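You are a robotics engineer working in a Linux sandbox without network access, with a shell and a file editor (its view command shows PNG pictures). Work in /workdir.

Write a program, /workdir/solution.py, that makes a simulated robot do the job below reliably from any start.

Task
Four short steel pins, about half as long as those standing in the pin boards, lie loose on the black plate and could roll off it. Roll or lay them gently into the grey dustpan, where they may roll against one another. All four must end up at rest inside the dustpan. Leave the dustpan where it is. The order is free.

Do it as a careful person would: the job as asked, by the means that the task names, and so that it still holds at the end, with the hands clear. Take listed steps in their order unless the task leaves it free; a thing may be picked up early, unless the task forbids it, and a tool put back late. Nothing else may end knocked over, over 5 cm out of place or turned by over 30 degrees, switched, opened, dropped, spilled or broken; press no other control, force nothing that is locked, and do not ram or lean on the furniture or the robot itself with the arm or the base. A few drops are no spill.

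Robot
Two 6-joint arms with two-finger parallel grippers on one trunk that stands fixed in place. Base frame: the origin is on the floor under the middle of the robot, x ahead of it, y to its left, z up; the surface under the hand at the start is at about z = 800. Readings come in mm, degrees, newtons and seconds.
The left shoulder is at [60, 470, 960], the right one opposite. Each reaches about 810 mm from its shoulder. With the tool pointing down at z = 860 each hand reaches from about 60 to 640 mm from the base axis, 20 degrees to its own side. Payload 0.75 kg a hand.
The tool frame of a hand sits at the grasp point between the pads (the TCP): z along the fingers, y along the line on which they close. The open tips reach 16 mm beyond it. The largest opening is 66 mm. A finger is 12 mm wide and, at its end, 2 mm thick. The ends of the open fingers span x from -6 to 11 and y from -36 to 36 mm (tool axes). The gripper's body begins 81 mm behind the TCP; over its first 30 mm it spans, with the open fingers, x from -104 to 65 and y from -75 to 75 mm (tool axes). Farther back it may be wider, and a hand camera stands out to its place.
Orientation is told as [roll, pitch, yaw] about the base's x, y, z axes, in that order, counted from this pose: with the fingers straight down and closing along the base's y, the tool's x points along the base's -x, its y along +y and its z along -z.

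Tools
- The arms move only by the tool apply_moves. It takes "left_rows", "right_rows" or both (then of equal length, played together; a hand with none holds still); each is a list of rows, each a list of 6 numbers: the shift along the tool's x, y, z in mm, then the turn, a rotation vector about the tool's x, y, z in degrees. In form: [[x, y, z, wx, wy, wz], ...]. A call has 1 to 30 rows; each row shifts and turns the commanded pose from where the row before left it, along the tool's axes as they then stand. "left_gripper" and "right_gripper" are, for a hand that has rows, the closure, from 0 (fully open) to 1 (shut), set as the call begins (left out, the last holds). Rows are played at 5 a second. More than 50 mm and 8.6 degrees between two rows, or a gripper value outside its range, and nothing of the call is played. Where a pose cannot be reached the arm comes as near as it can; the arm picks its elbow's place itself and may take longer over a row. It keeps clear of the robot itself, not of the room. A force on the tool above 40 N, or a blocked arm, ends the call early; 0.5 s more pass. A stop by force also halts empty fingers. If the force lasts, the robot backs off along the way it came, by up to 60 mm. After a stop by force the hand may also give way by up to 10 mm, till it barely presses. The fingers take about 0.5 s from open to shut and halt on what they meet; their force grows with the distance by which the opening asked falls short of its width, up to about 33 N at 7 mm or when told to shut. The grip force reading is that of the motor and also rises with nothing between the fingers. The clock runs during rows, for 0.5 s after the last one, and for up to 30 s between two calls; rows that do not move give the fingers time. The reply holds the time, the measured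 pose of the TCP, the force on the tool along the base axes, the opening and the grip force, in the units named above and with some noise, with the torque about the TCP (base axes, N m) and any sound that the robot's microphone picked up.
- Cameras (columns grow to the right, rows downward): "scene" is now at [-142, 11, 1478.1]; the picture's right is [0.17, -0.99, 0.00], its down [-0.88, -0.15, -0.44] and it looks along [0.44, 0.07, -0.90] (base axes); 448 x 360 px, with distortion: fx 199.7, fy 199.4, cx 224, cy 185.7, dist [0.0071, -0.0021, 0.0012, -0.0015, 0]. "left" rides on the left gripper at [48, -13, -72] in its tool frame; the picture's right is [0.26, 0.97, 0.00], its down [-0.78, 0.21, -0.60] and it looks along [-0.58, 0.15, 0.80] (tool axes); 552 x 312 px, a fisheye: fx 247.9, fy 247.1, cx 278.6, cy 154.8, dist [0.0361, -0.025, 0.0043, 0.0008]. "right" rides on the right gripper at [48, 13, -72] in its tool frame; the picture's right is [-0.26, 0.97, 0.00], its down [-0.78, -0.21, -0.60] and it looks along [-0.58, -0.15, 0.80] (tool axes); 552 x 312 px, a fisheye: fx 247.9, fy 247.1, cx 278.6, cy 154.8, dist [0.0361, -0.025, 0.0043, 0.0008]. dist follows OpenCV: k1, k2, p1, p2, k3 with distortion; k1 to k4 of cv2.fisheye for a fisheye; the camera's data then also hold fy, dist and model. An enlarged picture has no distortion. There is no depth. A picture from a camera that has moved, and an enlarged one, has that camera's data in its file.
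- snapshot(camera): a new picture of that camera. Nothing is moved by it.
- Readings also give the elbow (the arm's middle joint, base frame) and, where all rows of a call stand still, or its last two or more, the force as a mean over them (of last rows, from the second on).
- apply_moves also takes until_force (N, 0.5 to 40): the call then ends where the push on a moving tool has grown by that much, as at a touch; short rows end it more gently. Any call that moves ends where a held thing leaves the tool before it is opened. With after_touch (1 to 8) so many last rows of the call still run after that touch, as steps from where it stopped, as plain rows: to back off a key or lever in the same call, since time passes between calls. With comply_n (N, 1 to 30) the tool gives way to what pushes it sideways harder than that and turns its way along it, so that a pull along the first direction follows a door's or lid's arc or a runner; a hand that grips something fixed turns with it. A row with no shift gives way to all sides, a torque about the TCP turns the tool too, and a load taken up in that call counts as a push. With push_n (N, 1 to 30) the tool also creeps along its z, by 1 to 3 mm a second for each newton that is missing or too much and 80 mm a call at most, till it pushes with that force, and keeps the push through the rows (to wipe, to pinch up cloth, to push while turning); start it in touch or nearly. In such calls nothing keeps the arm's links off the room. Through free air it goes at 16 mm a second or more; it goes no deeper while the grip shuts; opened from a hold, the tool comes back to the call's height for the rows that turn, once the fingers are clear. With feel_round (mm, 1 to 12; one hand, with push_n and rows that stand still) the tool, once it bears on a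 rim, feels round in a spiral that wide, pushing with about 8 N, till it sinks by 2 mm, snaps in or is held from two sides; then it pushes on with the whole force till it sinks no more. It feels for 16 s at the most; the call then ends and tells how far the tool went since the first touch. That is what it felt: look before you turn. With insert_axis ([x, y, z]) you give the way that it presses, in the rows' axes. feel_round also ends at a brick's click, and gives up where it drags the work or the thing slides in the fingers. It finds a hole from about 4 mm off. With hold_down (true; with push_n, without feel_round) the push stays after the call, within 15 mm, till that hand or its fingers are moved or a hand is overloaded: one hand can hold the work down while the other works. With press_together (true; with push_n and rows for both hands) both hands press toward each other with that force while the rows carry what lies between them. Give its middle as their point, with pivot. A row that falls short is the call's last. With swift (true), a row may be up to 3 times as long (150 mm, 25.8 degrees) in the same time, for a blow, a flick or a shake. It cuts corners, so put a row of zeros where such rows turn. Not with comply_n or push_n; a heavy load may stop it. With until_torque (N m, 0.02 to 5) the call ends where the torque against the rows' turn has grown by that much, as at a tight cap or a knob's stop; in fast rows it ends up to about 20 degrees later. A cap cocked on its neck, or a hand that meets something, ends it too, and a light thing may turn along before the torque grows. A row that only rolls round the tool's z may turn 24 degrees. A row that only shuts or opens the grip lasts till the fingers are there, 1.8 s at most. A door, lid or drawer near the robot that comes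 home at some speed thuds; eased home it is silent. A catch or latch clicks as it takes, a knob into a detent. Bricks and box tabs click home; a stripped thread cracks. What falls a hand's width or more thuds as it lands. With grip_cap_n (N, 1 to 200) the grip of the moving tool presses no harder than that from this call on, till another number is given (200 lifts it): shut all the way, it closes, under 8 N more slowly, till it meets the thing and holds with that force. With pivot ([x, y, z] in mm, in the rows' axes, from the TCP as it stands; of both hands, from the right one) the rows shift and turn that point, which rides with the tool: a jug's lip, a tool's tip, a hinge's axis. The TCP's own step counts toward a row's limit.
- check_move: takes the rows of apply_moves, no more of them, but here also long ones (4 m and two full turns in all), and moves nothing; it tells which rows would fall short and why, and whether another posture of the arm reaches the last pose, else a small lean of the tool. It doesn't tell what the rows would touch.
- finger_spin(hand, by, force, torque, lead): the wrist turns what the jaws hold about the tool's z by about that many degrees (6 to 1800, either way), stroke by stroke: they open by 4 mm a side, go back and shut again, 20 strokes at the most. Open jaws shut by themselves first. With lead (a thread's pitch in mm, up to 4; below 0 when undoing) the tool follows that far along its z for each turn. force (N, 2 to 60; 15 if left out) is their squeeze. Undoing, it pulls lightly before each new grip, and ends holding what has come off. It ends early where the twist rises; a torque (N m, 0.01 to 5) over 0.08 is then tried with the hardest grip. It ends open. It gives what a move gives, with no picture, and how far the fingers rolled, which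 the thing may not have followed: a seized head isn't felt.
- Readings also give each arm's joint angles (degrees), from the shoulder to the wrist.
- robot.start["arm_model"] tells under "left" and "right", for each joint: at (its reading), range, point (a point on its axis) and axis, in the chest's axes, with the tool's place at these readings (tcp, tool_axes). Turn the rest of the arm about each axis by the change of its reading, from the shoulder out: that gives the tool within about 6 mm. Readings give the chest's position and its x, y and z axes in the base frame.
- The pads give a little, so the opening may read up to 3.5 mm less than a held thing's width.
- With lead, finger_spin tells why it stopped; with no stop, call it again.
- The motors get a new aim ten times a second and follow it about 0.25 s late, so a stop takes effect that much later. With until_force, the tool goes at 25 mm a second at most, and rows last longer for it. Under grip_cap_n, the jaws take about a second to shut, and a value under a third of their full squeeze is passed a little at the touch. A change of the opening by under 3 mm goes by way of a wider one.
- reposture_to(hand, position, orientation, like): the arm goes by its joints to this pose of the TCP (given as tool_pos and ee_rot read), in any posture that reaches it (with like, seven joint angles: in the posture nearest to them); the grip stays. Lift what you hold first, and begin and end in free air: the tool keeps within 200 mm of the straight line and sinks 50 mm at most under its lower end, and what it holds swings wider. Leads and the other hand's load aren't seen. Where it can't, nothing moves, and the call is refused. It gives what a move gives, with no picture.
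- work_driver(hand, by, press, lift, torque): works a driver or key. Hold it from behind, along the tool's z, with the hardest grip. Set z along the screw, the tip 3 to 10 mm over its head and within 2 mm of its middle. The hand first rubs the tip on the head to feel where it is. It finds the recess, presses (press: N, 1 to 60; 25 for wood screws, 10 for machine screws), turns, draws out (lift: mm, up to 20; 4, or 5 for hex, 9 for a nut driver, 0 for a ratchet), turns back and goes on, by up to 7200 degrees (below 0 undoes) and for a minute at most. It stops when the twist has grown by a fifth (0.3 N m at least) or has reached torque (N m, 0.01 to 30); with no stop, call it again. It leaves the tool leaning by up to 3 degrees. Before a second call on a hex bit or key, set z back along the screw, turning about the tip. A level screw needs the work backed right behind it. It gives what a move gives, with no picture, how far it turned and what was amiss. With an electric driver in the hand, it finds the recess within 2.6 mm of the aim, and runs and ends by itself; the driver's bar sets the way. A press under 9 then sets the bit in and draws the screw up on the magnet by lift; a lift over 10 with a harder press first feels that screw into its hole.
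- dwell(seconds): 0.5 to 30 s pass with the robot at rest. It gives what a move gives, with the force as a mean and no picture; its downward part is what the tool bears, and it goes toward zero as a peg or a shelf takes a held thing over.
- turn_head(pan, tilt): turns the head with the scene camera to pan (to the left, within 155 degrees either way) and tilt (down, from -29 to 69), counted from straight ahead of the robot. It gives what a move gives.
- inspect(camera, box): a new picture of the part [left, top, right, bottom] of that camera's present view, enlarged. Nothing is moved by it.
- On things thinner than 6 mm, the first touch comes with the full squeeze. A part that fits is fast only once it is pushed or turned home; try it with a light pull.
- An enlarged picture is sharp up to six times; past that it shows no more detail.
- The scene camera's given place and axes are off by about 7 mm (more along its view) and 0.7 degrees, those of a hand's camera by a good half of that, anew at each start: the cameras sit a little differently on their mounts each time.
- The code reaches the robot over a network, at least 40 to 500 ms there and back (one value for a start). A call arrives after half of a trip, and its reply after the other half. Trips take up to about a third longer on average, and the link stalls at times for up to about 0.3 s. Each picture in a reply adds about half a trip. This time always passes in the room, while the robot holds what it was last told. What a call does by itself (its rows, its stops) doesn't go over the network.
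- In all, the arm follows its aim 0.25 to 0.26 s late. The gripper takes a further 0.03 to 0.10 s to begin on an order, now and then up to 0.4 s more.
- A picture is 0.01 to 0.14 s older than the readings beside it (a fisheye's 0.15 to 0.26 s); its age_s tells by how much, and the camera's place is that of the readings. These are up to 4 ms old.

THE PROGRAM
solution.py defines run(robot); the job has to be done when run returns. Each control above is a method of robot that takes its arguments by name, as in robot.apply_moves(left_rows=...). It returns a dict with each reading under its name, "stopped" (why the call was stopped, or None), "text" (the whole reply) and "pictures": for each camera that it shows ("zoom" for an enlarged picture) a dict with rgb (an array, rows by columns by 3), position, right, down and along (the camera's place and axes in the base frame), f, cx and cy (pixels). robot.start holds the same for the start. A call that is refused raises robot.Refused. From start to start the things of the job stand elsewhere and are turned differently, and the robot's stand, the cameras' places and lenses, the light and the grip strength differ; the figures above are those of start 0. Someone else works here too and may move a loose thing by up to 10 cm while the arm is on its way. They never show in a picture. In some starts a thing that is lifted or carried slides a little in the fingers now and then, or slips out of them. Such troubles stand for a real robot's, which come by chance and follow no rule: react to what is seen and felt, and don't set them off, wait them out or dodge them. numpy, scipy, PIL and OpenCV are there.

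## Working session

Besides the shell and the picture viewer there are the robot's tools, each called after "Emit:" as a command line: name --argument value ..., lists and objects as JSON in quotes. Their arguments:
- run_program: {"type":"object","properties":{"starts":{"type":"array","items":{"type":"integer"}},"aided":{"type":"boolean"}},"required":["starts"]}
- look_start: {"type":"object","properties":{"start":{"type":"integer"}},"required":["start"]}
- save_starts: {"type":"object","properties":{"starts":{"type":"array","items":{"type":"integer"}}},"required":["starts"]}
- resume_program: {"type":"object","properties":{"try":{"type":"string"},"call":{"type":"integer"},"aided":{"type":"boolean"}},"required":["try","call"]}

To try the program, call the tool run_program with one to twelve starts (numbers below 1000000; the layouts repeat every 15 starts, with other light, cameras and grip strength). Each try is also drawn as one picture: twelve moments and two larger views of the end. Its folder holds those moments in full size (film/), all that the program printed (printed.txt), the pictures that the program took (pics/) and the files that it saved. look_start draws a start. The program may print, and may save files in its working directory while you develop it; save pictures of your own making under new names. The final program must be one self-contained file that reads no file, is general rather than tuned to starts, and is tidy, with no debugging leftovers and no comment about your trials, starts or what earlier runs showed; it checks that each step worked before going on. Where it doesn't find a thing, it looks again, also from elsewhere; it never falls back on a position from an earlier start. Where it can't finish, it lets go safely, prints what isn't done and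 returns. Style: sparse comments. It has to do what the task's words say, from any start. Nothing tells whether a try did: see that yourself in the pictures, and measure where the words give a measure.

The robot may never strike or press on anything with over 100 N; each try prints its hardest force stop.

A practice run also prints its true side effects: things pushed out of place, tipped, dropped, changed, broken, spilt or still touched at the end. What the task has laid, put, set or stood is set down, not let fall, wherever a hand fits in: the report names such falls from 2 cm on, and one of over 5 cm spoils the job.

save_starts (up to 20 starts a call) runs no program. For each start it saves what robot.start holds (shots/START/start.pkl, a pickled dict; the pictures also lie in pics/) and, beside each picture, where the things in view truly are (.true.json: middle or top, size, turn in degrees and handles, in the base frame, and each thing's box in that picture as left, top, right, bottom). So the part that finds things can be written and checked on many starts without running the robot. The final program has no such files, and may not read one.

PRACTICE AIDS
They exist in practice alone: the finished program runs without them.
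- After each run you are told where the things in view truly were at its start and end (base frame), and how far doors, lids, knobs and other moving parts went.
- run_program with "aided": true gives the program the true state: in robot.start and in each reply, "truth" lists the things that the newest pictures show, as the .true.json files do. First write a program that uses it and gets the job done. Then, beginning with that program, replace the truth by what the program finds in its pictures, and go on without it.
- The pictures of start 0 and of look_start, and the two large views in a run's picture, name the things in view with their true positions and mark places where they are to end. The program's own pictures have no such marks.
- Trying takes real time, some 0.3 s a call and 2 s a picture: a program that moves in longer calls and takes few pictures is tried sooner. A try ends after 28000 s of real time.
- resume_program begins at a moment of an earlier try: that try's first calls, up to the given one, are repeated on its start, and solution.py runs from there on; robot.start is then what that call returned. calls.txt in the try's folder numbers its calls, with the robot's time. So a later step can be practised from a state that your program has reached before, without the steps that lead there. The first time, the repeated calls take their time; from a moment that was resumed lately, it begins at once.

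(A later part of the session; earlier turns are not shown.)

```bash
cd /workdir; cat src/35_find.py src/40_hand.py src/50_arm.py
```

```text
def plate_grid(z, step):
    xs, ys = (np.arange(*limits, step) for limits in WORK_AREA)
    return np.stack([*np.meshgrid(xs, ys, indexing="ij"), np.full((len(xs), len(ys)), z)], axis=-1)


def top_view(views, grid):
    """How much brighter than the plate these views show the grid's points."""
    levels = [view.at(grid) for view in views]
    return mean_seen(np.array([level - np.nanpercentile(level, 35) for level in levels]), axis=0)


class Chart(View):
    """What a camera sees of steel (0 to 1), laid out on a level grid at the height of a pin's axis."""
    STEP = 1.25

    def __init__(self, position, steel):
        self.position = position
        self.level, self.free = np.nan_to_num(steel).astype(np.float32), np.isfinite(steel).astype(np.uint8)

    def project(self, points):
        rays = points - self.position
        spots = self.position + rays * (PLATE_Z + PIN_R - self.position[2]) / rays[..., 2:]
        return (spots[..., :2] - np.min(WORK_AREA, axis=1))[..., ::-1] / self.STEP

    def without(self, pins):
        """The chart with these pins painted over."""
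        chart = Chart(self.position, np.where(self.free, self.level, np.nan))
        ring = heading(np.arange(0, 360, 30))[:, [2, 0, 1]] * PIN_R + PIN_R * UP
        for pin in pins:
            chart.hide(to_base(pin, np.vstack([ring + [PIN_BUTT, 0, 0], ring + [PIN_TIP, 0, 0]])), 0)
        return Chart(self.position, np.where(self.free, chart.level * chart.free, np.nan))


def match_turned(image, step, radius, weights, yaws):
    """Correlate an image with the template weights(u, v, yaw); the best score and its yaw."""
    span = np.arange(-(radius // step), radius // step + 1) * step
    x, y = np.meshgrid(span, span, indexing="ij")
    image = np.nan_to_num(image).astype(np.float32)
    best, best_yaw = np.full(image.shape, -np.inf, np.float32), np.zeros(image.shape)
    for yaw in yaws:
        c, s, _ = heading(yaw)
        kernel = weights(c * x + s * y, c * y - s * x, yaw).astype(np.float32)
        score = cv2.filter2D(image, -1, kernel / np.abs(kernel).sum(), borderType=cv2.BORDER_CONSTANT)
        best_yaw[score > best] = yaw
        best = np.maximum(best, score)
    return best, best_yaw


def pan_guesses(views):
    """The likeliest rough poses of the dustpan."""
    def template(u, v, yaw):
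        eye = to_local([*np.mean(WORK_AREA, axis=1), yaw], views[0].position)
        shade = pan_shade(eye, np.dstack([u, v, 0 * u]))
        bright = np.isin(shade, (-1, 2)).astype(np.uint8)
        inner, outer = cv2.erode(bright, np.ones((7, 7))), cv2.dilate(bright, np.ones((7, 7)))
        return np.select([inner > 0, bright > 0, outer > 0], [0.3, 1, -1], 0)

    grid = plate_grid(PLATE_Z, 6)
    bright = np.clip((top_view(views, grid) - 0.4) / 0.5, 0, 1) - 0.5
    score, yaws = match_turned(bright, 6, 260, template, range(0, 360, 6))
    for _ in range(3):
        at = np.unravel_index(score.argmax(), score.shape)
        score[np.linalg.norm(grid - grid[at], axis=-1) < 60] = -np.inf
        yield np.array([*grid[at][:2], wrap(yaws[at])])


def pin_template(u, v, _):
    body = (np.abs(u) < 74) & (np.abs(v) < 8)
    flanks = (np.abs(u) < 74) & (np.abs(v) > 11) & (np.abs(v) < 17)
    ends = (np.abs(u) > 84) & (np.abs(u) < 100) & (np.abs(v) < 11)
    return 1.0 * body - 1.0 * flanks - 0.7 * ends


def pin_probes():
    """Rows of place along a pin, offset across it, reach of the end's rim, and weight (+ on the pin)."""
    rows = [(s, t, 0, w) for s in np.linspace(PIN_BUTT + 8, PIN_SHOULDER - 3, 21)
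            for t, w in ((0, 1), (5, 1), (8.5, 1), (12.5, -1.5), (15, -1))]
    rows += [(PIN_BUTT + d, t, 4, np.sign(d) * 2) for d in (-9, -6, -3, 3, 6) for t in (0, 4)]
    rows += [(PIN_SHOULDER + d, 8.5, 7, -np.sign(d) * 2) for d in (-5, -2, 2, 5, 8, 11)]
    rows += [(PIN_TIP + d, t, 5, -np.sign(d) * 2) for d in (-10, -6, -3, 3, 6) for t in (0, 3)]
    return np.array(sorted({(s, sign * t, rim, w) for s, t, rim, w in rows for sign in (1, -1)}))


PIN_PROBES = pin_probes()


def pin_points(eye, centres, axes):
    """The probes of pins with these centres and axes, laid out square to the view from eye."""
    s, t, rim, _ = PIN_PROBES.T
    along = ((centres - eye) * axes).sum(axis=1, keepdims=True)
    normal = np.cross(axes, centres - eye)
    distance = np.linalg.norm(normal, axis=1, keepdims=True)
    s = s + np.sign(s) * rim * np.abs(along + s) / distance
    return centres[:, None] + s[..., None] * axes[:, None] + t[:, None] * (normal / distance)[:, None]


def lying(poses, height=PIN_R):
    poses = np.atleast_2d(poses)
    return np.c_[poses[:, :2], np.full(len(poses), PLATE_Z + height)], heading(poses[:, 2])


def climb(score, start, steps, first):
    """Maximise score (of many rows at once) on ever finer grids; the first has these counts a side."""
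    best, steps = np.array(start, float), np.array(steps, float)
    for counts in (first, *[[2] * len(first)] * 3):
        rows = best + steps * np.array(list(itertools.product(*(range(-n, n + 1) for n in counts))))
        best = rows[np.argmax(score(rows) - 2e-4 * np.abs((rows - start) / steps).sum(axis=1))]
        steps = steps / 2
    return best


def fit_pin(view, pose, counts, height=PIN_R):
    """Fit a lying pin near pose in a view of steel. Returns its pose, its score (up to 1) and the share in sight."""
    frame = turn([0, 0, pose[2]]).T
    weights = PIN_PROBES[:, 3] / np.abs(PIN_PROBES[:, 3]).sum()

    def rate(moves):
        steel = view.at(pin_points(view.position, *lying(pose + moves @ frame, height)))
        seen = np.isfinite(steel) @ np.abs(weights)
        return np.nan_to_num(2 * steel - 1) @ weights / (seen + 0.1), seen

    move = climb(lambda moves: rate(moves)[0], np.zeros(3), (4, 3, 2), counts)
    return pose + move @ frame, *np.ravel(rate(move[None]))


def steel_on_plate(brightness):
    return np.clip((brightness - 0.2) / 0.35, 0, 1)


def pin_ends(pose, height=PIN_R):
    return to_base(pose, [[PIN_BUTT + 5, 0, height], [PIN_TIP - 5, 0, height]])


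def box(low, high):
    return np.array(list(itertools.product(*zip(low, high))), float)


def chart_plate(views, pan):
    """A chart of the plate, without the dustpan and the large bright things that border on the plate."""
    chart = Chart(views[0].position, steel_on_plate(top_view(views, plate_grid(PLATE_Z + PIN_R, Chart.STEP))))
    chart.hide(to_base(pan, np.vstack([face for face, _ in PAN_FACES])), 1)
    chart.hide(to_base(pan, np.vstack([box(end - HANDLE_R, end + HANDLE_R) for end in HANDLE])), 1)
    _, labels, stats, _ = cv2.connectedComponentsWithStats((chart.level > 0.4) * chart.free)
    large = stats[:, 2:4].max(axis=1) * Chart.STEP > 360
    large[labels[[0, -1]]] = True
    large[0] = False
    chart.level[large[labels]] = 0
    return chart


def pins_on_plate(chart, least_seen):
    """The poses of the pins in a chart. Each one found is masked, so that those that touch it stand out."""
    grid = plate_grid(PLATE_Z + PIN_R, 2.5)
    found = []
    for _ in range(8):
        rest = chart.without(found)
        match, yaws = match_turned(rest.at(grid) - 0.5, 2.5, 102, pin_template, range(0, 180, 4))
        at = np.unravel_index(match.argmax(), match.shape)
        if match[at] < 0.15:
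            break
        fits = [fit_pin(rest, np.array([*grid[at][:2], yaws[at] + flip]), (5, 1, 1)) for flip in (0, 180)]
        found.append(max(fits, key=lambda fit: fit[1])[0])
    fits = [fit_pin(chart.without(found[:i] + found[i + 1:]), pose, (2, 1, 1)) for i, pose in enumerate(found)]
    return [pose for pose, score, seen in sorted(fits, key=lambda fit: -fit[1]) if score > 0.64 and seen > least_seen]


def overlap(pin, other):
    gaps = segment_distance(line(*pin_ends(pin), 10), *pin_ends(other))
    return gaps.min() < PIN_R or np.median(gaps) < 17


def distinct(pins):
    kept = []
    for pin in pins:
        if not any(overlap(pin, other) for other in kept):
            kept.append(pin)
    return kept


def pins_in_pan(now, empty, least_score):
    """The pins on the dustpan's floor and lip. Against its empty look, each is a highlight between dark rims."""
    along, across = np.meshgrid(np.arange(-200, 201, 8.0), np.arange(-160, 161.0), indexing="ij")
    eye, height = to_local(now.pan, now.view.position), PAN_FLOOR + PIN_R + 4
    candidates = []
    for yaw in range(0, 180, 3):
        points = np.dstack([along, across, 0 * along]) @ turn([0, 0, yaw]).T + [25, 0, height]
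        beyond = points + (points - eye) * height / (eye[2] - height)
        inside = (points[..., 0] > PAN_BACK + 6) & (beyond[..., 0] < PAN_LIP) & (np.abs(points[..., 1]) < PAN_HALF - 12)
        change = now.view.at(to_base(now.pan, points)) - empty.view.at(to_base(empty.pan, points))
        change = gaussian_filter1d(np.nan_to_num(change - np.nanmedian(change)), 0.7, axis=0)
        slope = np.gradient(change, axis=1)
        rims = np.minimum(maximum_filter1d(slope, 11, origin=5), maximum_filter1d(-slope, 11, origin=-5))
        bright = np.clip(1 + maximum_filter1d(change, 7) / 0.4, 0, 1)
        shine = np.tanh(np.maximum(rims - 0.012, 0) / 0.04) * bright * inside
        score = gaussian_filter1d(uniform_filter1d(shine, 19, axis=0, mode="constant"), 3.5)
        for at in zip(*np.nonzero((score == maximum_filter(score, (9, 11))) & (score > least_score))):
            candidates.append((score[at], np.array([*to_base(now.pan, points[at])[:2], now.pan[2] + yaw])))
    return distinct(pin for _, pin in sorted(candidates, key=lambda candidate: -candidate[0]))


def refind_pin(view, pose, height):
    """A pin's pose in a close view, or None if it does not lie near pose."""
    around = [(s, t, PIN_R) for s in range(-80, 121, 10) for t in range(-90, 91, 6)]
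    levels = view.at(to_base(pose, around))
    if np.isfinite(levels).sum() < 20:
        return None
    view.level = steel_on_plate(view.level - np.nanpercentile(levels, 30))
    found, score, seen = fit_pin(view, pose, (26, 6, 3), height)
    along, across, _ = np.abs(to_local(pose, to_base(found, [0, 0, 0])))
    return found if seen > 0.3 and score > 0.35 and along < 38 and across < 22 else None


# Cross sections of a finger: z, its x range, and its inner and outer face beyond the opening.
FINGER = np.array([[16, -2.3, 7.7, 0, 1.6], [-37, -23, 18, 6, 25.6], [-51, -28, 28, 6, 26], [-76, -21, 21, 6, 26]])
BODY_CORNERS = np.array([*itertools.product((-20, 20), (-75, -40, 40, 75), (-76,)),
                         *itertools.product((66,), (-24, 0, 24), (-70, -92)),
                         *itertools.product((-104,), (-21, 21), (-95,))], float)


def finger_corners(opening, side, sections=FINGER):
    return np.array([(x, side * (opening / 2 + y), s[0]) for s in sections for x in s[1:3] for y in s[3:5]])


def finger_sections(zs):
    return np.array([[np.interp(-z, -FINGER[:, 0], column) for column in FINGER.T] for z in zs])


def finger_outline(eye, opening):
    """Points on the silhouette of both fingertips as seen from eye, and their inner neighbours."""
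    points, beside = [], []
    for side in (1, -1):
        corners = finger_corners(opening, side, finger_sections([TIP_Z, -20]))
        ahead = unit(corners.mean(axis=0) - eye)
        flat = ((corners - eye) / ((corners - eye) @ ahead)[:, None])[:, :2]
        ring = cv2.convexHull(flat.astype(np.float32), returnPoints=False).ravel()
        for a, b in zip(corners[ring], corners[np.roll(ring, 1)]):
            if max(a[2], b[2]) > 0:
                run = line(a, b, 1.0)
                aside = unit(np.cross(a - eye, b - eye))
                points.append(run)
                beside.append(run + aside * np.sign((corners.mean(axis=0) - a) @ aside))
    return np.vstack(points), np.vstack(beside)


@lru_cache
def hand_points(opening):
    """Points on the fingers and on the hand's body, in the tool frame."""
    sections = finger_sections(np.r_[TIP_Z, 13, np.arange(10, -76, -6)])
    fingers = [(x, side * (opening / 2 + y), z) for z, x0, x1, *ys in sections
               for x in (x0, (x0 + x1) / 2, x1) for y in ys for side in (1, -1)]
    rail = itertools.product((-20, 0, 20), range(-75, 76, 10), (-76,))
    top = itertools.product((-35, 35), range(-75, 76, 10), (-97,))
    camera = itertools.product((44, 55, 66), (-24, -12, 0, 12, 24), (-70, -92))
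    spare = itertools.product((-104, -82, -60), (-21, -7, 7, 21), (-95, -118, -140))
    return np.array(fingers), np.array([*rail, *top, *camera, *spare], float)


def tool_axes(pose):
    return Rotation.from_euler("ZXY", pose[..., 3:] * [1, 1, -1], degrees=True).as_matrix() @ DOWN_POSE


def on_tool(pose, points):
    return points @ tool_axes(pose).T + pose[:3]


def shifted(pose, shift):
    return pose + np.r_[shift, 0, 0, 0]


def backed_off(pose, distance):
    """The pose drawn back from a pin, square to it and along the fingers."""
    return shifted(pose, distance * turn([0, 0, pose[3]]) @ turn([pose[4], 0, 0]) @ UP)


def withdrawn(pose, rise):
    """The pose drawn straight back along the fingers till it is that much higher."""
    fingers = tool_axes(pose)[:, 2]
    return shifted(pose, fingers * rise / fingers[2])


def moved_with(pose, old, new):
    """Where a pin's or a hand's pose goes when it moves along with a thing from old to new."""
    x, y, _ = to_base(new, to_local(old, [*pose[:2], 0]))
    moved = np.r_[x, y, pose[2:]]
    moved[2 if len(pose) == 3 else 3] += wrap(new[2] - old[2])
    return moved


def between(a, b, step):
    n = int(np.ceil(max(np.linalg.norm(b[:3] - a[:3]) / step, np.linalg.norm(b[3:] - a[3:]) / 6, 1)))
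    return np.linspace(a, b, n + 1)[1:]


SLACK = np.array([0.0, 1, 0, 0, 0, 0])  # each joint's sense of motion in which it keeps up with its command


class Arm:
    """One arm. Its poses are true ones: the readings, corrected by what its camera has seen."""

    def __init__(self, robot, hand):
        self.robot, self.hand = robot, hand
        start, model = robot.start, robot.start["arm_model"][hand]
        chest, origin = np.array(start["chest axes"]), np.array(start["chest position"])
        self.used = np.linalg.norm(model["axis"], axis=1) > 0.5
        self.zero = np.array(model["at"])[self.used]
        self.joint_points = np.array(model["point"])[self.used] @ chest + origin
        self.joint_axes = unit(np.array(model["axis"])[self.used] @ chest)
        self.zero_tcp = np.array(model["tcp"]) @ chest + origin
        self.zero_axes = Rotation.from_matrix((np.array(model["tool_axes"]) @ chest).T).as_matrix()
        self.shoulder = self.joint_points[1]
        self.rest = np.array([190.0, 430 * SIDE[hand], 1060, 0, 0, 0])
        camera = View(start["pictures"][hand])
        self.mount = (camera.position - self.zero_tcp) @ self.zero_axes
        self.mount_axes = self.zero_axes.T @ camera.axes
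        self.mount_error, self.origin = np.zeros(3), np.zeros(3)
        self.joint_error, self.sense = np.zeros(6), np.zeros(6)
        self.read(start)
        self.command = self.forward(self.joints)[:2]
        self.aim, self.offset, self.pressing = self.pose, np.zeros(6), False

    def read(self, reply):
        angles = Rotation.from_euler("xyz", reply[f"{self.hand}_ee_rot"], degrees=True)
        joints = np.array(reply[f"{self.hand}_joint angles"])[self.used]
        self.joints = self.solve(reply[f"{self.hand}_tool_pos"], angles.as_matrix() @ DOWN_POSE, joints)
        self.opening, self.force = reply[f"{self.hand}_grip_width"], reply[f"{self.hand}_wrist_force"]

    def forward(self, joints):
        """The TCP, the tool's axes and the Jacobian at these joint angles."""
        spin, shift, axes, points = np.eye(3), np.zeros(3), [], []
        for axis, point, angle in zip(self.joint_axes, self.joint_points, joints - self.zero):
            axes.append(spin @ axis)
            points.append(spin @ point + shift)
            spin = spin @ turn(axis * angle)
            shift = points[-1] - spin @ point
        tcp = spin @ self.zero_tcp + shift
        return tcp, spin @ self.zero_axes, np.hstack([np.cross(axes, tcp - np.array(points)), axes]).T

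    def solve(self, position, axes, joints):
        scale = np.repeat([1, WRIST], 3)
        for _ in range(40):
            tcp, now, jacobian = self.forward(joints)
            error = scale * np.r_[position - tcp, cv2.Rodrigues(axes @ now.T)[0].ravel()]
            if np.linalg.norm(error) < 0.05:
                break
            jacobian *= scale[:, None]
            change = np.linalg.solve(jacobian.T @ jacobian + 50 * np.eye(6), jacobian.T @ error)
            joints = joints + np.degrees(change) * min(1, 0.3 / np.abs(change).max())
        return joints

    def joints_at(self, pose, near):
        return self.solve(pose[:3] - self.origin, tool_axes(pose), near + self.joint_error) - self.joint_error

    def lag(self, joints, sense):
        """How far friction and sag leave the joints behind their command."""
        reach = np.linalg.norm(self.forward(joints)[0][:2] - self.shoulder[:2])
        friction = np.array([0.15, 0.3 + 0.0014 * reach, 0.35, 0.1, 0.2, 0.15])
        return friction * (sense - SLACK)

    def unwound(self, yaw):
        """The same yaw, counted from the middle of the wrist's range."""
        ahead = -35 * SIDE[self.hand]
        return wrap(yaw - ahead) + ahead

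    def stretch(self, poses):
        """The distance from the shoulder to the wrist."""
        return np.linalg.norm(poses[..., :3] - WRIST * tool_axes(poses)[..., 2] - self.shoulder, axis=-1)

    def strain(self, poses):
        """A cost for stretching, leaning, twisting and straightening the wrist; infinite out of reach."""
        fingers = tool_axes(poses)[..., 2]
        wrist = poses[..., :3] - WRIST * fingers - self.shoulder
        stretch = np.linalg.norm(wrist, axis=-1)
        lean = np.arctan2((fingers * heading(bearing(wrist))).sum(axis=-1), -fingers[..., 2])
        bend = np.degrees(np.arcsin(np.minimum(stretch / ARM_LENGTH, 1)) + np.arcsin(wrist[..., 2] / stretch) - lean)
        twist = np.abs(poses[..., 3] - bearing(poses[..., :3] - self.shoulder))
        over = np.maximum(stretch - EASY_STRETCH, 0)
        cost = ((over / 10) ** 2 + (over / 18) ** 4 + (poses[..., 4] / 12) ** 2 + (twist / 70) ** 4
                + (np.maximum(24 - bend, 0) / 4) ** 2)
        return np.where((stretch < MOST_STRETCH) & (stretch > 190) & (twist < 150) & (bend > 10), cost, np.inf)

    @property
    def pose(self):
        position, axes, _ = self.forward(self.joints + self.joint_error)
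        yaw, roll, pitch = Rotation.from_matrix(axes @ DOWN_POSE).as_euler("ZXY", degrees=True)
        return np.array([*position + self.origin, self.unwound(yaw), roll, -pitch])

    @property
    def holding(self):
        return 2 * PIN_R - 3.5 < self.opening < 2 * PIN_R + 1

    def move(self, *targets, step=30, press=False, **settings):
        """Go through these poses, leading each joint by its friction.

        A move makes up for what the last one fell short by, unless that one was to press on something.
        """
        if not self.pressing:
            self.aim = self.pose
            self.offset = self.solve(*self.command, self.joints) - self.joints - self.lag(self.joints, self.sense)
        joints, commands = self.joints_at(self.aim, self.joints), []
        for a, b in zip([self.aim, *targets], targets):
            for pose in between(a, b, step):
                before, joints = joints, self.joints_at(pose, joints)
                self.sense = np.clip(self.sense + 10 * (joints - before), -1, 1)
                commands.append(self.forward(joints + self.offset + self.lag(joints, self.sense))[:2])
        self.aim, self.pressing = targets[-1], press
        self.play([row for command in commands for row in self.rows_to(*command)] + [[0] * 6], **settings)

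    def settle(self, target, tolerance=2.0):
        for _ in range(3):
            if np.linalg.norm(self.pose[:3] - target[:3]) > tolerance:
                self.move(target, step=10)

    def touch_down(self, target, highest):
        """Step down till something stops the hand. Returns how far above the target that is."""
        self.move(shifted(target, highest * UP), step=4, press=True)
        free = max(self.force[2], 5)
        for height in range(highest - 3, -15, -3):
            self.move(shifted(target, height * UP), step=4, press=True)
            if self.pose[2] - self.aim[2] > 6.5 or self.force[2] > free + 5:
                break
        return self.pose[2] - target[2]

    def rows_to(self, position, axes):
        shift, now = position - self.command[0], self.command[1]
        spin = turn_vector(now.T @ axes)
        n = int(max(np.linalg.norm(shift) / 48, np.linalg.norm(spin) / 8.2)) + 1
        self.command = position, axes
        return [np.r_[shift / n @ now @ turn(spin * i / n), spin / n].tolist() for i in range(n)]

    def play(self, rows, opening=None, **settings):
        if opening is not None:
            settings[f"{self.hand}_gripper"] = float(1 - opening / FULL_OPENING)
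        for i in range(0, len(rows), 30):
            reply = self.robot.apply_moves(**{f"{self.hand}_rows": rows[i:i + 30]}, **settings)
            self.read(reply)
            if reply["stopped"] or "out of reach" in reply["text"]:
                self.command, self.sense, self.pressing = self.forward(self.joints)[:2], SLACK, False
                raise Stopped(reply["stopped"] or f"the {self.hand} arm is out of reach")

    def grip(self, opening):
        self.play([[0] * 6] * 3, opening)

    def picture(self):
        return View(self.robot.snapshot(camera=self.hand)["pictures"][self.hand])

    def place_camera(self, view):
        """Give a view of this hand's camera its true place, and mask the fingers in it."""
        pose = self.pose
        view.position = on_tool(pose, self.mount + self.mount_error)
        view.axes = tool_axes(pose) @ self.mount_axes
        sections = finger_sections(np.linspace(TIP_Z, -70, 10))
        for side, i in itertools.product((1, -1), range(len(sections) - 1)):
            view.hide(on_tool(pose, finger_corners(self.opening, side, sections[i:i + 2])), 4)
        return view

    def look(self):
        return self.place_camera(self.picture())

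    def find_mount(self, view):
        """Find where the camera sits from the fingertips, which must show against something bright."""
        def place(error, points):
            return view.pixels((points - self.mount - error) @ self.mount_axes)

        nominal = np.zeros(3)
        points, beside = finger_outline(self.mount, self.opening)
        pixels = place(nominal, points)
        slid = next(slide_outline(view, pixels, unit(place(nominal, beside) - pixels), 24, [0]))
        start = least_squares(lambda x: np.r_[(place(x, points) - slid).ravel() / 15, x / 3], nominal).x
        error, share, _ = fit_outline(view, lambda x: finger_outline(self.mount + x, self.opening), place,
                                      nominal, np.full(3, 3.0), (8, 5, 3, 2), start)
        if share > 0.6:
            self.mount_error = error
        return share > 0.6

    def correct(self, error):
        """Take a seen error of the hand's pose (shift, turn) into the joints' errors."""
        jacobian = self.forward(self.joints)[2] * np.repeat([np.radians(1), 1], 3)[:, None]
        noise = np.diag(np.square([1.2, 1.2, 0.4, 0.08, 0.08, 0.12]))
        self.joint_error += jacobian.T @ np.linalg.solve(jacobian @ jacobian.T + noise, error)

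    def sight_pan(self, view, pan, spread):
        """The dustpan's pose as this hand sees it, or None. It also corrects the hand's pose."""
        before = self.pose[:3]
        fit, share, count = fit_pan(view, pan, np.array(spread), 45, (-5, 0, 5), before)
        if share < 0.75 or count < 35:
            return None
        twist = pan[2] - fit[2] if abs(pan[2] - fit[2]) < 10 else 0
        self.correct([0, 0, *fit[3:], twist])
        centre = self.pose[:3] + turn([0, 0, twist]) @ (to_base(fit, [0, 0, 0]) - before)
        return np.array([*centre[:2], fit[2] + twist])
```

```bash
cd /workdir; cat src/60_plan.py
```

```text
# `hold` is the pin in the hand: the hand's pitch, the pin's centre of mass in the tool frame,
# and whether its tip points along the hand's yaw (1) or against it (-1).
Hold = namedtuple("Hold", "pitch centre sign")
Grasp = namedtuple("Grasp", "cost pose opening hold")
Lay = namedtuple("Lay", "cost pose push")
Task = namedtuple("Task", "cost arm pin grasp taker relay")
RELEASE_OPENING, TIP_GAP = 29.0, 3.0
PITCH_COSTS = {pitch: (pitch / 17) ** 2 for pitch in (0, 10, 18, 26, 33)}
RELAY_COST = 45.0
CLEARANCE = 20.0
MAP_STEP = 3


def options(**choices):
    return SimpleNamespace(**dict(zip(choices, np.array(list(itertools.product(*choices.values())), float).T)))


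def cost_of(plan):
    return plan.cost if plan else np.inf


def cheapest(costs, surcharge):
    """The index and sum of the least cost plus surcharge(index), which is never negative."""
    best, least = None, np.inf
    for i in np.argsort(costs):
        if costs[i] >= least:
            break
        total = costs[i] + surcharge(i)
        if total < least:
            best, least = i, total
    return best, least


def shortfall(gap, least, wanted):
    return np.inf if gap < least else (3 * max(wanted - gap, 0) / (wanted - least)) ** 2


def pan_gap(pan, points):
    """The least distance of points from the dustpan's walls, comb and handle."""
    local = to_local(pan, points)
    u, v, z = local[:, 0], np.abs(local[:, 1]), local[:, 2]
    top = np.interp(u, [PAN_KNEE, PAN_NOSE], [PAN_WALL, 3])
    side = [np.maximum(PAN_BACK - u, u - PAN_LIP), np.abs(v - PAN_HALF + 1.5) - 1.5, z - top]
    back = [np.maximum(PAN_BACK - u, u - PAN_COMB), v - PAN_HALF, z - PAN_WALL]
    walls = np.linalg.norm(np.maximum([side, back], 0), axis=1).min()
    local[:, 2] = np.maximum(z, HANDLE[:, 2].mean())
    return min(walls, segment_distance(local, *HANDLE).min() - HANDLE_R)


def in_pan(pan, pin):
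    u, v, _ = to_local(pan, to_base(pin, [0, 0, 0]))
    return PAN_BACK < u < PAN_NOSE and abs(v) < PAN_HALF


def well_inside(pan, pin):
    u, v, _ = to_local(pan, pin_ends(pin)).T
    return PAN_BACK < u.mean() < 66 and u.max() < PAN_NOSE and abs(v.mean()) < 95


def ground(pan, pin):
    return PAN_FLOOR if in_pan(pan, pin) else 0.0


def pins_gap(pan, pins, points):
    spines = (pin_ends(pin, ground(pan, pin) + PIN_R) for pin in pins)
    return min((segment_distance(points, *ends).min() - PIN_R for ends in spines), default=np.inf)


def tip_depth(axes, opening):
    """How far the lowest corner of the fingertips lies below the TCP."""
    ups = axes[..., 2, :]
    return -TIP_Z * ups[..., 2] - np.minimum(*(x * ups[..., 0] for x in FINGER[0, 1:3])) \
        + (opening / 2 + FINGER[0, 4]) * np.abs(ups[..., 1])


def hold_at(pose, pin, height):
    """The hold on a pin that fingers at this pose have pulled into their middle."""
    centre = (to_base(pin, [0, 0, height]) - pose[:3]) @ tool_axes(pose)
    return Hold(pose[5], centre * [1, 0, 1], np.sign(heading(pose[3]) @ heading(pin[2])))


def held_pin(pose, hold):
    """Points along the axis of the held pin."""
    return on_tool(pose, hold.centre) + np.outer(np.linspace(PIN_BUTT, PIN_TIP, 22) * hold.sign, heading(pose[3]))


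def plan_grasp(arm, pan, pin, others, pitch):
    """The best way for this arm to grasp a pin at this pitch, or None."""
    o = options(flip=(0, 180), roll=(0, -10, 10, -20, 20), along=(0, -10, 10, -20, 20),
                near=(11, 6, 2, -2), far=(11, 6, 2, -2))
    opening = 2 * PIN_R + o.near + o.far
    poses = np.c_[np.zeros((len(o.flip), 3)), arm.unwound(pin[2] + o.flip), o.roll, np.full(len(o.flip), pitch)]
    axes = tool_axes(poses)
    floor = ground(pan, pin)
    aim = np.c_[np.full(len(poses), FINGER[0, 1:3].mean()), (o.near - o.far) / 2, np.zeros(len(poses))]
    poses[:, :3] = to_base(pin, np.outer(o.along, [1, 0, 0]) + (floor + PIN_R) * UP) - np.einsum("nij,nj->ni", axes, aim)
    poses[:, :3] += axes[:, :, 2] * ((PLATE_Z + floor + tip_depth(axes, opening) - poses[:, 2]) / axes[:, 2, 2])[:, None]
    costs = (arm.strain(poses) + PITCH_COSTS[pitch] + (o.along / 7) ** 2 + (opening * o.roll / 210) ** 2
             + ((11 - o.near) / 5) ** 2 + ((11 - o.far) / 5) ** 2)
    costs[opening < 2 * PIN_R + 4] = np.inf

    def surcharge(i):
        fingers, body = (on_tool(poses[i], points) for points in hand_points(opening[i]))
        tips = fingers[fingers[:, 2] < PLATE_Z + floor + PIN_R] * [1, 1, 0] + (PLATE_Z + floor + PIN_R) * UP
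        return (shortfall(pan_gap(pan, np.vstack([fingers, body])), 2.5, 10)
                + shortfall(min(body[:, 2].min() - PLATE_Z, pins_gap(pan, [pin, *others], body)), 4, 10)
                + shortfall(pins_gap(pan, others, tips), -5, 5))

    i, cost = cheapest(costs, surcharge)
    return None if i is None else Grasp(cost, poses[i], opening[i], hold_at(poses[i], pin, floor + PIN_R))


def lay_poses(arm, hold, middles, yaws, rolls, floor):
    """Hand poses that bring the held pin's middle down to these places."""
    poses = np.c_[middles, arm.unwound(yaws), rolls, np.full(len(middles), hold.pitch)]
    axes = tool_axes(poses)
    poses[:, :3] += (floor + PIN_R) * UP - axes @ hold.centre - hold.sign * (PIN_BUTT + PIN_TIP) / 2 * heading(yaws)
    poses[:, 2] = np.maximum(poses[:, 2], PLATE_Z + floor + tip_depth(axes, RELEASE_OPENING) + TIP_GAP)
    return poses


def plan_lay(arm, hold, pan, laid):
    """The best place in the dustpan, in front of the pins there, that leaves room for those to come."""
    to_come = max(PIN_COUNT - len(laid) - 1, 0)
    o = options(u=range(-40, 61, 5), v=(0, -14, 14), flip=(90, -90), skew=(0, -8, 8), roll=range(-24, 25, 6))
    poses = lay_poses(arm, hold, to_base(pan, np.c_[o.u, o.v, 0 * o.u]), pan[2] + o.flip + o.skew, o.roll, PAN_FLOOR)
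    entry, behind = o.u, 0
    for ends in sorted((to_local(pan, pin_ends(pin)) for pin in laid), key=lambda ends: ends[:, 0].min()):
        reach = ends[:, :1] + (ends[:, 1:2] - o.v) * np.tan(np.radians(o.skew))
        passed = entry > reach.min(axis=0) - LAY_PITCH
        entry, behind = np.where(passed, np.maximum(entry, reach.max(axis=0) + LAY_PITCH), entry), behind + passed
    push = entry - o.u
    entries = poses + np.c_[np.outer(push, heading(pan[2])) + CLEARANCE * UP, np.zeros((len(poses), 3))]
    costs = (np.maximum(arm.strain(poses), arm.strain(entries)) + (o.v / 14) ** 2 + (o.skew / 4) ** 2 + (push / 22) ** 2 + (o.u + 40) / 40
             + np.maximum(o.u - LAST_SLOT + LAY_PITCH * to_come, 0) / 12 + (np.maximum(o.u - LAST_SLOT, 0) / 6) ** 2)
    costs[(o.u < PAN_BACK + 38 + 24 * behind) | (o.u + np.abs(o.skew) * 1.5 > 60) | (push > 45)] = np.inf
    fingers, body = hand_points(RELEASE_OPENING)

    def surcharge(i):
        hand = on_tool(poses[i], np.vstack([fingers, body]))
        return (shortfall(pan_gap(pan, hand), 5, 12)
                + shortfall(pins_gap(pan, laid, hand[len(fingers):]), 4, 10))

    i, cost = cheapest(costs, surcharge)
    return None if i is None else Lay(cost, poses[i], (entries[i] - poses[i])[:3] * [1, 1, 0])


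def easiest_lay(arm, pan, laid):
    """The best way for this arm to lay a pin that it may hold as it likes, or None."""
    lays = [(plan_lay(arm, Hold(pitch, np.array([3, 0, 8]), 1), pan, laid), cost) for pitch, cost in PITCH_COSTS.items()]
    return min((lay._replace(cost=lay.cost + cost) for lay, cost in lays if lay), key=cost_of, default=None)


def plan_set_down(arm, hold, pan, others, area, takers):
    """The best free spot in this area of the plate from which one of the takers can pick the pin up."""
    o = options(x=np.arange(*area[0], 20), y=np.arange(*area[1], 20), yaw=range(-180, 180, 15), roll=(0, -12, 12))
    poses = lay_poses(arm, hold, np.c_[o.x, o.y, np.full(len(o.x), PLATE_Z)], o.yaw, o.roll, 0)
    taking = [taker.strain(np.c_[poses[:, :3], o.yaw + flip, np.outer(np.ones(len(poses)), [roll, pitch])])
              + PITCH_COSTS[pitch] for taker, flip, roll, pitch
              in itertools.product(takers, (0, 180), (0, -10, 10), (10, 26))]
    # A pin that lies along x cannot roll toward the plate's near edge.
    costs = arm.strain(poses) + np.min(taking, axis=0) + 4 * heading(o.yaw)[:, 1] ** 2 + ((o.x - area[0][0]) / 80) ** 2
    costs[clear_height(terrain(pan, others), hold, poses) > poses[:, 2] + CLEARANCE + 1] = np.inf
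    points = np.vstack(hand_points(2 * PIN_R + 22))

    def surcharge(i):
        space = np.vstack([on_tool(poses[i], points), held_pin(poses[i], hold)])
        return shortfall(min(pan_gap(pan, space), pins_gap(pan, others, space)), 22, 45)

    i, cost = cheapest(costs, surcharge)
    return None if i is None else Lay(cost, poses[i], np.zeros(3))


def widened(heights, radius):
    width = 2 * round(radius / MAP_STEP) + 1
    return cv2.dilate(heights, cv2.getStructuringElement(cv2.MORPH_ELLIPSE, (width, width)))


def terrain(pan, pins):
    """A map of how high things stand on the plate, each widened by a pin's radius and a margin."""
    grid = plate_grid(PLATE_Z + PIN_R, MAP_STEP)
    local = to_local(pan, grid)
    u, v = local[..., 0], np.abs(local[..., 1])
    walls = np.where((v > PAN_HALF - 4) | (u < PAN_COMB), np.interp(u, [PAN_KNEE, PAN_NOSE], [PAN_WALL, 5]), 5)
    heights = walls * ((u > PAN_BACK - 2) & (u < PAN_LIP) & (v < PAN_HALF + 2))
    heights[(u > HANDLE[1, 0] - HANDLE_R) & (u < HANDLE[0, 0]) & (v < HANDLE_R)] = HANDLE[1, 2] + HANDLE_R
    for pin in pins:
        heights = np.maximum(heights, (segment_distance(grid, *pin_ends(pin)) < PIN_R) * (ground(pan, pin) + 2 * PIN_R))
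    return widened(heights, PIN_R + 10)


def clear_height(heights, hold, poses):
    """For each pose, the TCP height at which the hand and its pin pass over the terrain."""
    level = np.array([0, 0, 0, 0, 0, hold.pitch])
    spine = held_pin(level, hold)[2:-1:2] @ tool_axes(level)
    points = np.vstack([spine, BODY_CORNERS]) @ tool_axes(poses).swapaxes(1, 2)
    points[:, :len(spine), 2] -= PIN_R
    cells = np.round((points[..., :2] + poses[:, None, :2] - np.min(WORK_AREA, axis=1)) / MAP_STEP).astype(int)
    below = heights[tuple(np.clip(cells, 0, np.array(heights.shape) - 1).transpose(2, 0, 1))]
    return PLATE_Z + CLEARANCE + (below - points[..., 2]).max(axis=1)


def cheapest_path(rates, lengths, first, last):
    """The flat indices of the cheapest way through a lattice, whose border is kept out of."""
    rates = np.pad(rates[1:-1, 1:-1, 1:-1], 1, constant_values=np.inf)
    index = np.arange(rates.size).reshape(rates.shape)
    moves = [move for move in itertools.product((-1, 0, 1), repeat=3) if move > (0, 0, 0)]
    ends = np.ravel([np.roll(index, move, (0, 1, 2)) for move in moves])
    starts = np.tile(index.ravel(), len(moves))
    costs = (rates.flat[starts] + rates.flat[ends]) * np.repeat(np.linalg.norm(moves * lengths, axis=1), rates.size)
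    _, onward = dijkstra(csr_matrix((costs, (starts, ends))), directed=False, indices=last, return_predecessors=True)
    path = [first]
    while onward[path[-1]] >= 0:
        path.append(onward[path[-1]])
    return path


def plan_route(arm, hold, start, goal, heights, nearest_x):
    """Poses that carry a pin low over the plate, round what is tall, to just above the goal."""
    ends, steps = np.array([start, goal])[:, [0, 1, 3]], np.array([15, 15, 10])
    x, y, yaw = np.meshgrid(*(np.arange(a, b, step) for a, b, step in
                              zip(ends.min(axis=0) - (150, 180, 50), ends.max(axis=0) + (120, 180, 50), steps)),
                            indexing="ij")
    poses = np.tile([0, 0, PLATE_Z + 50, 0, 0, hold.pitch], (x.size, 1))
    poses[:, [0, 1, 3]] = np.c_[x.ravel(), y.ravel(), yaw.ravel()]
    rolls = np.arange(-24, 25, 8)
    strains = np.array([arm.strain(poses + [0, 0, 0, 0, roll, 0]) for roll in rolls])
    poses[:, 4] = np.where(np.isfinite(strains).any(axis=0), rolls[strains.argmin(axis=0)], goal[4])
    rise = clear_height(widened(heights, 6), hold, poses)
    rise -= rise.min()
    rates = (1 + (rise / 12) ** 2 + (rise / 19) ** 4 + np.minimum(strains.min(axis=0), 2000)
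             + (np.maximum(nearest_x - poses[:, 0], 0) / 2) ** 2)
    first, last = (np.linalg.norm((poses[:, [0, 1, 3]] - end) / steps, axis=1).argmin() for end in ends)
    route = np.vstack([start, poses[cheapest_path(rates.reshape(x.shape), steps * [1, 1, 1.5], first, last)], goal])
    for _ in range(3):
        route[1:-1] = (route[:-2] + 2 * route[1:-1] + route[2:]) / 4
    along = np.r_[0, np.cumsum(np.linalg.norm(np.diff(route[:, [0, 1, 3]], axis=0) * [1, 1, 1.5], axis=1))]
    ramps = 0.7 * np.maximum(np.abs(along - along[:, None]) - 10, 0)
    route[:, 2] = (clear_height(heights, hold, route) - ramps).max(axis=1)
    return route


def plan_task(arms, pan, loose, laid, area, failed):
    """Which pin to take next, with which arm, and whether it goes by way of the plate to another grasp."""
    ease = {arm: cost_of(easiest_lay(arm, pan, laid)) for arm in arms}
    taker = min(arms, key=ease.get)

    def failures(pin):
        return [(task.arm, task.grasp.hold.pitch) for task in failed if overlap(task.pin, pin)]

    tasks = []
    for pin in loose:
        others = [other for other in loose + laid if other is not pin]
        grasps = [(arm, plan_grasp(arm, pan, pin, others, pitch)) for arm in arms for pitch in PITCH_COSTS]
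        ways = [Task(grasp.cost + 15 * failures(pin).count((arm, grasp.hold.pitch)) + (RELAY_COST + ease[taker] if relay else 0),
                     arm, pin, grasp, taker if relay else arm, relay)
                for arm, grasp in grasps if grasp for relay in (False, True)]

        def surcharge(i):
            _, arm, _, grasp, _, relay = ways[i]
            return cost_of(plan_set_down(arm, grasp.hold, pan, laid, area, [taker]) if relay
                           else plan_lay(arm, grasp.hold, pan, laid))

        best, cost = cheapest([way.cost for way in ways], surcharge)
        if best is not None:
            tasks.append(ways[best]._replace(cost=cost + np.linalg.norm(pin[:2] - pan[:2]) / 10))
    # The arm on the handle's side goes first, as the rear places are the nearer ones for it.
    return min(tasks, key=lambda t: (len(failures(t.pin)) // 2, t.relay, to_local(pan, t.taker.shoulder)[0], t.cost), default=None)
```

```bash
cd /workdir; cat src/70_job.py
```

```text
Sight = namedtuple("Sight", "view pan")
MOST_ROUNDS, MOST_SETBACKS = 26, 7


class Job:
    def __init__(self, robot):
        self.robot = robot
        self.arms = [Arm(robot, hand) for hand in SIDE]
        self.gazes = itertools.cycle([(0, 50), (0, 58), (12, 46), (-12, 46)])
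        self.overview = self.empty = self.pan = self.shift = self.area = self.hold = None
        self.loose, self.laid, self.failed = [], [], []
        self.lookouts = {}
        self.all_seen = False
        self.troubles = (Setback, robot.Refused, ValueError)

    def park(self, arm):
        if np.linalg.norm(arm.pose[:3] - arm.rest[:3]) < 40:
            return
        if arm.pose[2] < PLATE_Z + 40:
            arm.move(backed_off(arm.pose, 30), step=8)
        if arm.pose[2] < PLATE_Z + 90:
            arm.move(withdrawn(arm.pose, PLATE_Z + 110 - arm.pose[2]), step=15)
        if arm.pose[2] < PLATE_Z + 90:
            raise Setback(f"the {arm.hand} hand did not rise")
        arm.move(arm.rest, step=35)

    def zoom(self, centre, width):
        half = np.array([0.5, 0.4]) * width
        middle = np.clip(self.overview.project(np.array(centre)), half, self.overview.level.shape[::-1] - half)
        edges = [round(edge) for edge in (*(middle - half), *(middle + half))]
        return View(self.robot.inspect(camera="scene", box=edges)["pictures"]["zoom"])

    def survey(self):
        """Find the dustpan and the pins with the head's camera."""
        if self.overview is None:
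            pan, tilt = next(self.gazes)
            self.robot.turn_head(pan=pan, tilt=tilt)
            self.overview = View(self.robot.snapshot(camera="scene")["pictures"]["scene"])
        views = [self.zoom([430, y, PLATE_Z], 160) for y in (240, -240)]
        for guess in pan_guesses(views):
            close = self.zoom(to_base(guess, [0, 0, 0]), 110)
            fit, share, count = fit_pan(close, guess, np.array([30, 30, 10, 8, 0.5, 0.5]), 25, range(-6, 7, 3))
            if share > 0.7 and count > 100:
                break
        else:
            self.overview = None
            raise Setback("the dustpan is not in sight")
        shift = np.zeros(3) if self.shift is None else self.shift
        for view in (*views, close):
            view.position += shift + fit[3] * UP
            view.axes = turn([*fit[4:], 0]) @ view.axes
        self.pan = fit[:3] + shift
        self.empty = self.empty or Sight(close, self.pan)
        self.take_stock(pins_on_plate(chart_plate(views, self.pan), least_seen=0.4)
                        + pins_in_pan(Sight(close, self.pan), self.empty, least_score=0.5))

    def take_stock(self, pins):
        """Sort the pins seen into loose and laid ones. The dustpan's back wall may hide one from the head."""
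        pins = distinct(pins)
        for arm in self.lookouts:
            if len(pins) < PIN_COUNT and self.laid:
                pins = distinct(pins + self.look_into_pan(arm))
        self.loose = [pin for pin in pins[:PIN_COUNT] if not well_inside(self.pan, pin)]
        laid = [pin for pin in pins[:PIN_COUNT] if well_inside(self.pan, pin)]
        self.all_seen = len(laid) == PIN_COUNT
        expected = min(len(self.laid), PIN_COUNT - len(self.loose))
        self.laid = laid if len(laid) >= expected else self.laid[-expected:]

    def look_into_pan(self, arm):
        """The pins that a hand sees from where it once saw the dustpan empty."""
        pose, empty = self.lookouts[arm]
        pose = moved_with(pose, empty.pan, self.pan)
        arm.move(pose, opening=RELEASE_OPENING, step=25)
        arm.settle(pose)
        now = Sight(arm.look(), self.pan)
        self.park(arm)
        return [pin for pin in pins_in_pan(now, empty, least_score=0.33) if well_inside(self.pan, pin)]

    def search(self):
        """Look for pins with the hands' cameras, also where the dustpan hides the plate from the head."""
        nearest = self.area[0][0] - 80 if self.area else 0
        for arm in self.arms:
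            for x, y, pitch in ((270, 400, 0), (410, 370, 20), (400, 130, 20), (270, 120, 0)):
                pose = np.array([x, y * SIDE[arm.hand], PLATE_Z + 260, 0, 0, pitch])
                if not self.loose and np.isfinite(arm.strain(pose)):
                    arm.move(pose, opening=FULL_OPENING, step=35)
                    pins = pins_on_plate(chart_plate([arm.look()], self.pan), least_seen=0.75)
                    self.loose = [pin for pin in pins if pin[0] > nearest]
            self.park(arm)
        if not self.loose:
            self.overview = None
            raise Setback("a pin is not in sight")

    def sight_from_afar(self, arm):
        """Hold the fingertips in front of the dustpan and learn the errors of arm and camera."""
        centre = to_base(self.pan, [0, 0, 180])
        yaw = arm.unwound(bearing(centre - arm.shoulder))
        for pitch, aside in itertools.product((15, 22, 29), (0, 20, -20)):
            back = 175 * np.tan(np.radians(29 + pitch))
            pose = np.r_[centre - back * heading(yaw) + aside * heading(yaw + 90), yaw, 0, pitch]
            if arm.stretch(pose) < 570:
                arm.move(pose, opening=RELEASE_OPENING, step=40)
                view = arm.picture()
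                if arm.find_mount(view):
                    pan = arm.sight_pan(arm.place_camera(view), self.pan, (15, 15, 5, 6, 4, 4))
                    if pan is not None:
                        return pan
        raise Setback(f"the {arm.hand} hand cannot make out the dustpan")

    def hand_shift(self, arm):
        """How far from the head's camera this hand sees the dustpan, if it can from right above it."""
        pan = self.sight_from_afar(arm)
        lay = easiest_lay(arm, pan, [])
        if lay:
            above = withdrawn(lay.pose, 75)
            arm.move(above, step=20)
            arm.settle(above, 8)
            view = arm.look()
            closer = arm.sight_pan(view, pan, (12, 12, 2, 5, 1.5, 1.5))
            pan = pan if closer is None else closer
            self.lookouts[arm] = arm.pose, Sight(arm.place_camera(view), pan)
        if np.linalg.norm((pan - self.pan)[:2]) > 45:
            raise Setback("the dustpan is no longer where it was")
        return (pan - self.pan) * [1, 1, 0]

    def calibrate(self):
        """Make the head and both hands agree on where the dustpan is."""
        shifts = []
        for arm in self.arms:
            shifts.append(self.hand_shift(arm))
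            self.park(arm)
        self.shift = np.mean(shifts, axis=0)
        for arm, shift in zip(self.arms, shifts):
            arm.origin = self.shift - shift

    def pick(self, arm, pin, grasp):
        pose = grasp.pose
        height = ground(self.pan, pin) + PIN_R

        def follow(lengthwise, rise=0):
            """Aim anew by the hand's camera. From close by it cannot judge the pin's length."""
            if in_pan(self.pan, pin):
                return pin, pose
            seen = refind_pin(arm.look(), pin, height + rise)
            if seen is None:
                raise Setback("the pin is no longer where it was")
            if not lengthwise:
                seen[:2] -= heading(seen[2])[:2] * (heading(seen[2])[:2] @ (seen - pin)[:2])
            return seen, moved_with(pose, pin, seen)

        def aside():
            return abs((arm.pose[:3] - pose[:3]) @ tool_axes(pose)[:, 1])

        arm.move(backed_off(pose, 85), opening=grasp.opening, step=35)
        pin, pose = follow(True)
        for _ in range(4):
            arm.move(backed_off(pose, 32), step=15)
            pin, pose = follow(False)
            if aside() < 2.5:
                break
        # Fingertips that bear on the ground jam as they close: feel for it, then stand just clear.
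        arm.move(shifted(pose, 16 * UP), step=5)
        error = arm.touch_down(pose, 7)
        if error > 9:
            raise Setback("the fingers did not come down around the pin")
        for _ in range(4):
            if not 1 < arm.pose[2] - pose[2] - error < 5:
                arm.move(shifted(pose, (error + TIP_GAP) * UP), step=4)
        pin, pose = follow(False, error)
        if aside() > 9:
            raise Setback("the pin is not between the fingers")
        with suppress(Stopped):
            arm.grip(0)
        if not arm.holding:
            arm.grip(grasp.opening)
            raise Setback("the fingers did not close on the pin")
        self.hold = hold_at(arm.pose, pin, height + error)

    def carry(self, arm, lay):
        heights = terrain(self.pan, self.loose + self.laid)
        route = plan_route(arm, self.hold, arm.pose, shifted(lay.pose, lay.push), heights, self.area[0][0] - 12)
        arm.move(route[0], step=7)
        arm.settle(route[0], 6)
        arm.move(*route[1:], step=16)
        if not arm.holding:
            raise Setback("the pin has left the fingers")

    def put_down(self, arm, pose, push):
        """Lower the pin, roll those behind it back by push, and let go. Returns the pin's pose."""
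        entry = shifted(pose, push)
        arm.settle(shifted(entry, (arm.pose[2] - entry[2]) * UP), 4)
        arm.move(shifted(entry, 12 * UP), step=5)
        if push.any():
            arm.move(shifted(entry, 6 * UP), shifted(pose, 6 * UP), step=4, press=True)
        error = arm.touch_down(pose, 4)
        if error > 17:
            raise Setback("the pin does not come down")
        # Fingers that still press as they open would drag the dustpan along.
        arm.move(shifted(pose, (error + 4) * UP), step=4)
        pose, hold = arm.pose, self.hold
        if not arm.holding:
            raise Setback("the pin has left the fingers")
        arm.grip(RELEASE_OPENING)
        self.hold = None
        return np.array([*on_tool(pose, hold.centre)[:2], bearing(hold.sign * heading(pose[3]))])

    def lay_in_pan(self, arm):
        lay = plan_lay(arm, self.hold, self.pan, self.laid)
        if lay is None:
            raise Setback("there is no place for the pin within reach")
        self.carry(arm, lay)
        self.laid.append(self.put_down(arm, lay.pose, lay.push))

    def set_aside(self, arm, takers):
        lay = plan_set_down(arm, self.hold, self.pan, self.loose + self.laid, self.area, takers)
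        if lay is None:
            raise Setback("there is no free spot on the plate within reach")
        self.carry(arm, lay)
        self.put_down(arm, lay.pose, lay.push)

    def fetch(self):
        """Bring one loose pin into the dustpan, or to where the other hand can take it."""
        if self.area is None:
            x, y, _ = np.transpose(self.loose)
            self.area = (np.median(x) + 5, np.median(x) + 130), (min(y.min(), -200), max(y.max(), 200))
        task = plan_task(self.arms, self.pan, self.loose, self.laid, self.area, self.failed)
        if task is None:
            raise Setback("no pin can be grasped")
        self.loose = [pin for pin in self.loose if pin is not task.pin]
        self.failed.append(task)
        self.pick(task.arm, task.pin, task.grasp)
        self.failed.pop()
        for tries_left in (2, 1, 0):
            try:
                return self.set_aside(task.arm, [task.taker]) if task.relay else self.lay_in_pan(task.arm)
            except Stopped:
                if not (tries_left and task.arm.holding):
                    raise

    def step(self):
        """One round of looking and acting."""
        for arm in self.arms:
            if arm.holding and self.hold:
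                self.set_aside(arm, self.arms)
            self.park(arm)
        self.survey()
        if self.shift is None:
            self.calibrate()
        elif not self.all_seen:
            if not self.loose:
                self.search()
            self.fetch()

    def let_go(self, arm):
        """Lower the held pin right where it is, till it rests on something, and open."""
        drop = round(held_pin(arm.pose, self.hold)[:, 2].min() - PLATE_Z - PIN_R)
        with suppress(Stopped):
            arm.touch_down(shifted(arm.pose, -drop * UP), drop)
        arm.grip(RELEASE_OPENING)

    def give_up(self):
        for arm in self.arms:
            with suppress(*self.troubles):
                if arm.holding and self.hold:
                    self.set_aside(arm, self.arms)
            with suppress(*self.troubles):
                if arm.holding and self.hold:
                    self.let_go(arm)
                self.park(arm)
        with suppress(*self.troubles):
            self.survey()


def run(robot):
    job = Job(robot)
    setbacks = 0
    for _ in range(MOST_ROUNDS):
        try:
            job.step()
            setbacks = 0
        except job.troubles as trouble:
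            print(f"Setback: {trouble}.")
            setbacks += 1
        if job.all_seen or setbacks == MOST_SETBACKS:
            break
    if not job.all_seen:
        job.give_up()
    if job.all_seen:
        print("All four pins lie in the dustpan.")
    elif len(job.laid) == PIN_COUNT:
        print("Not confirmed: four pins were laid, but not all of them show in the dustpan.")
    else:
        print(f"Not done: {PIN_COUNT - len(job.laid)} of the four pins did not get into the dustpan.")
```

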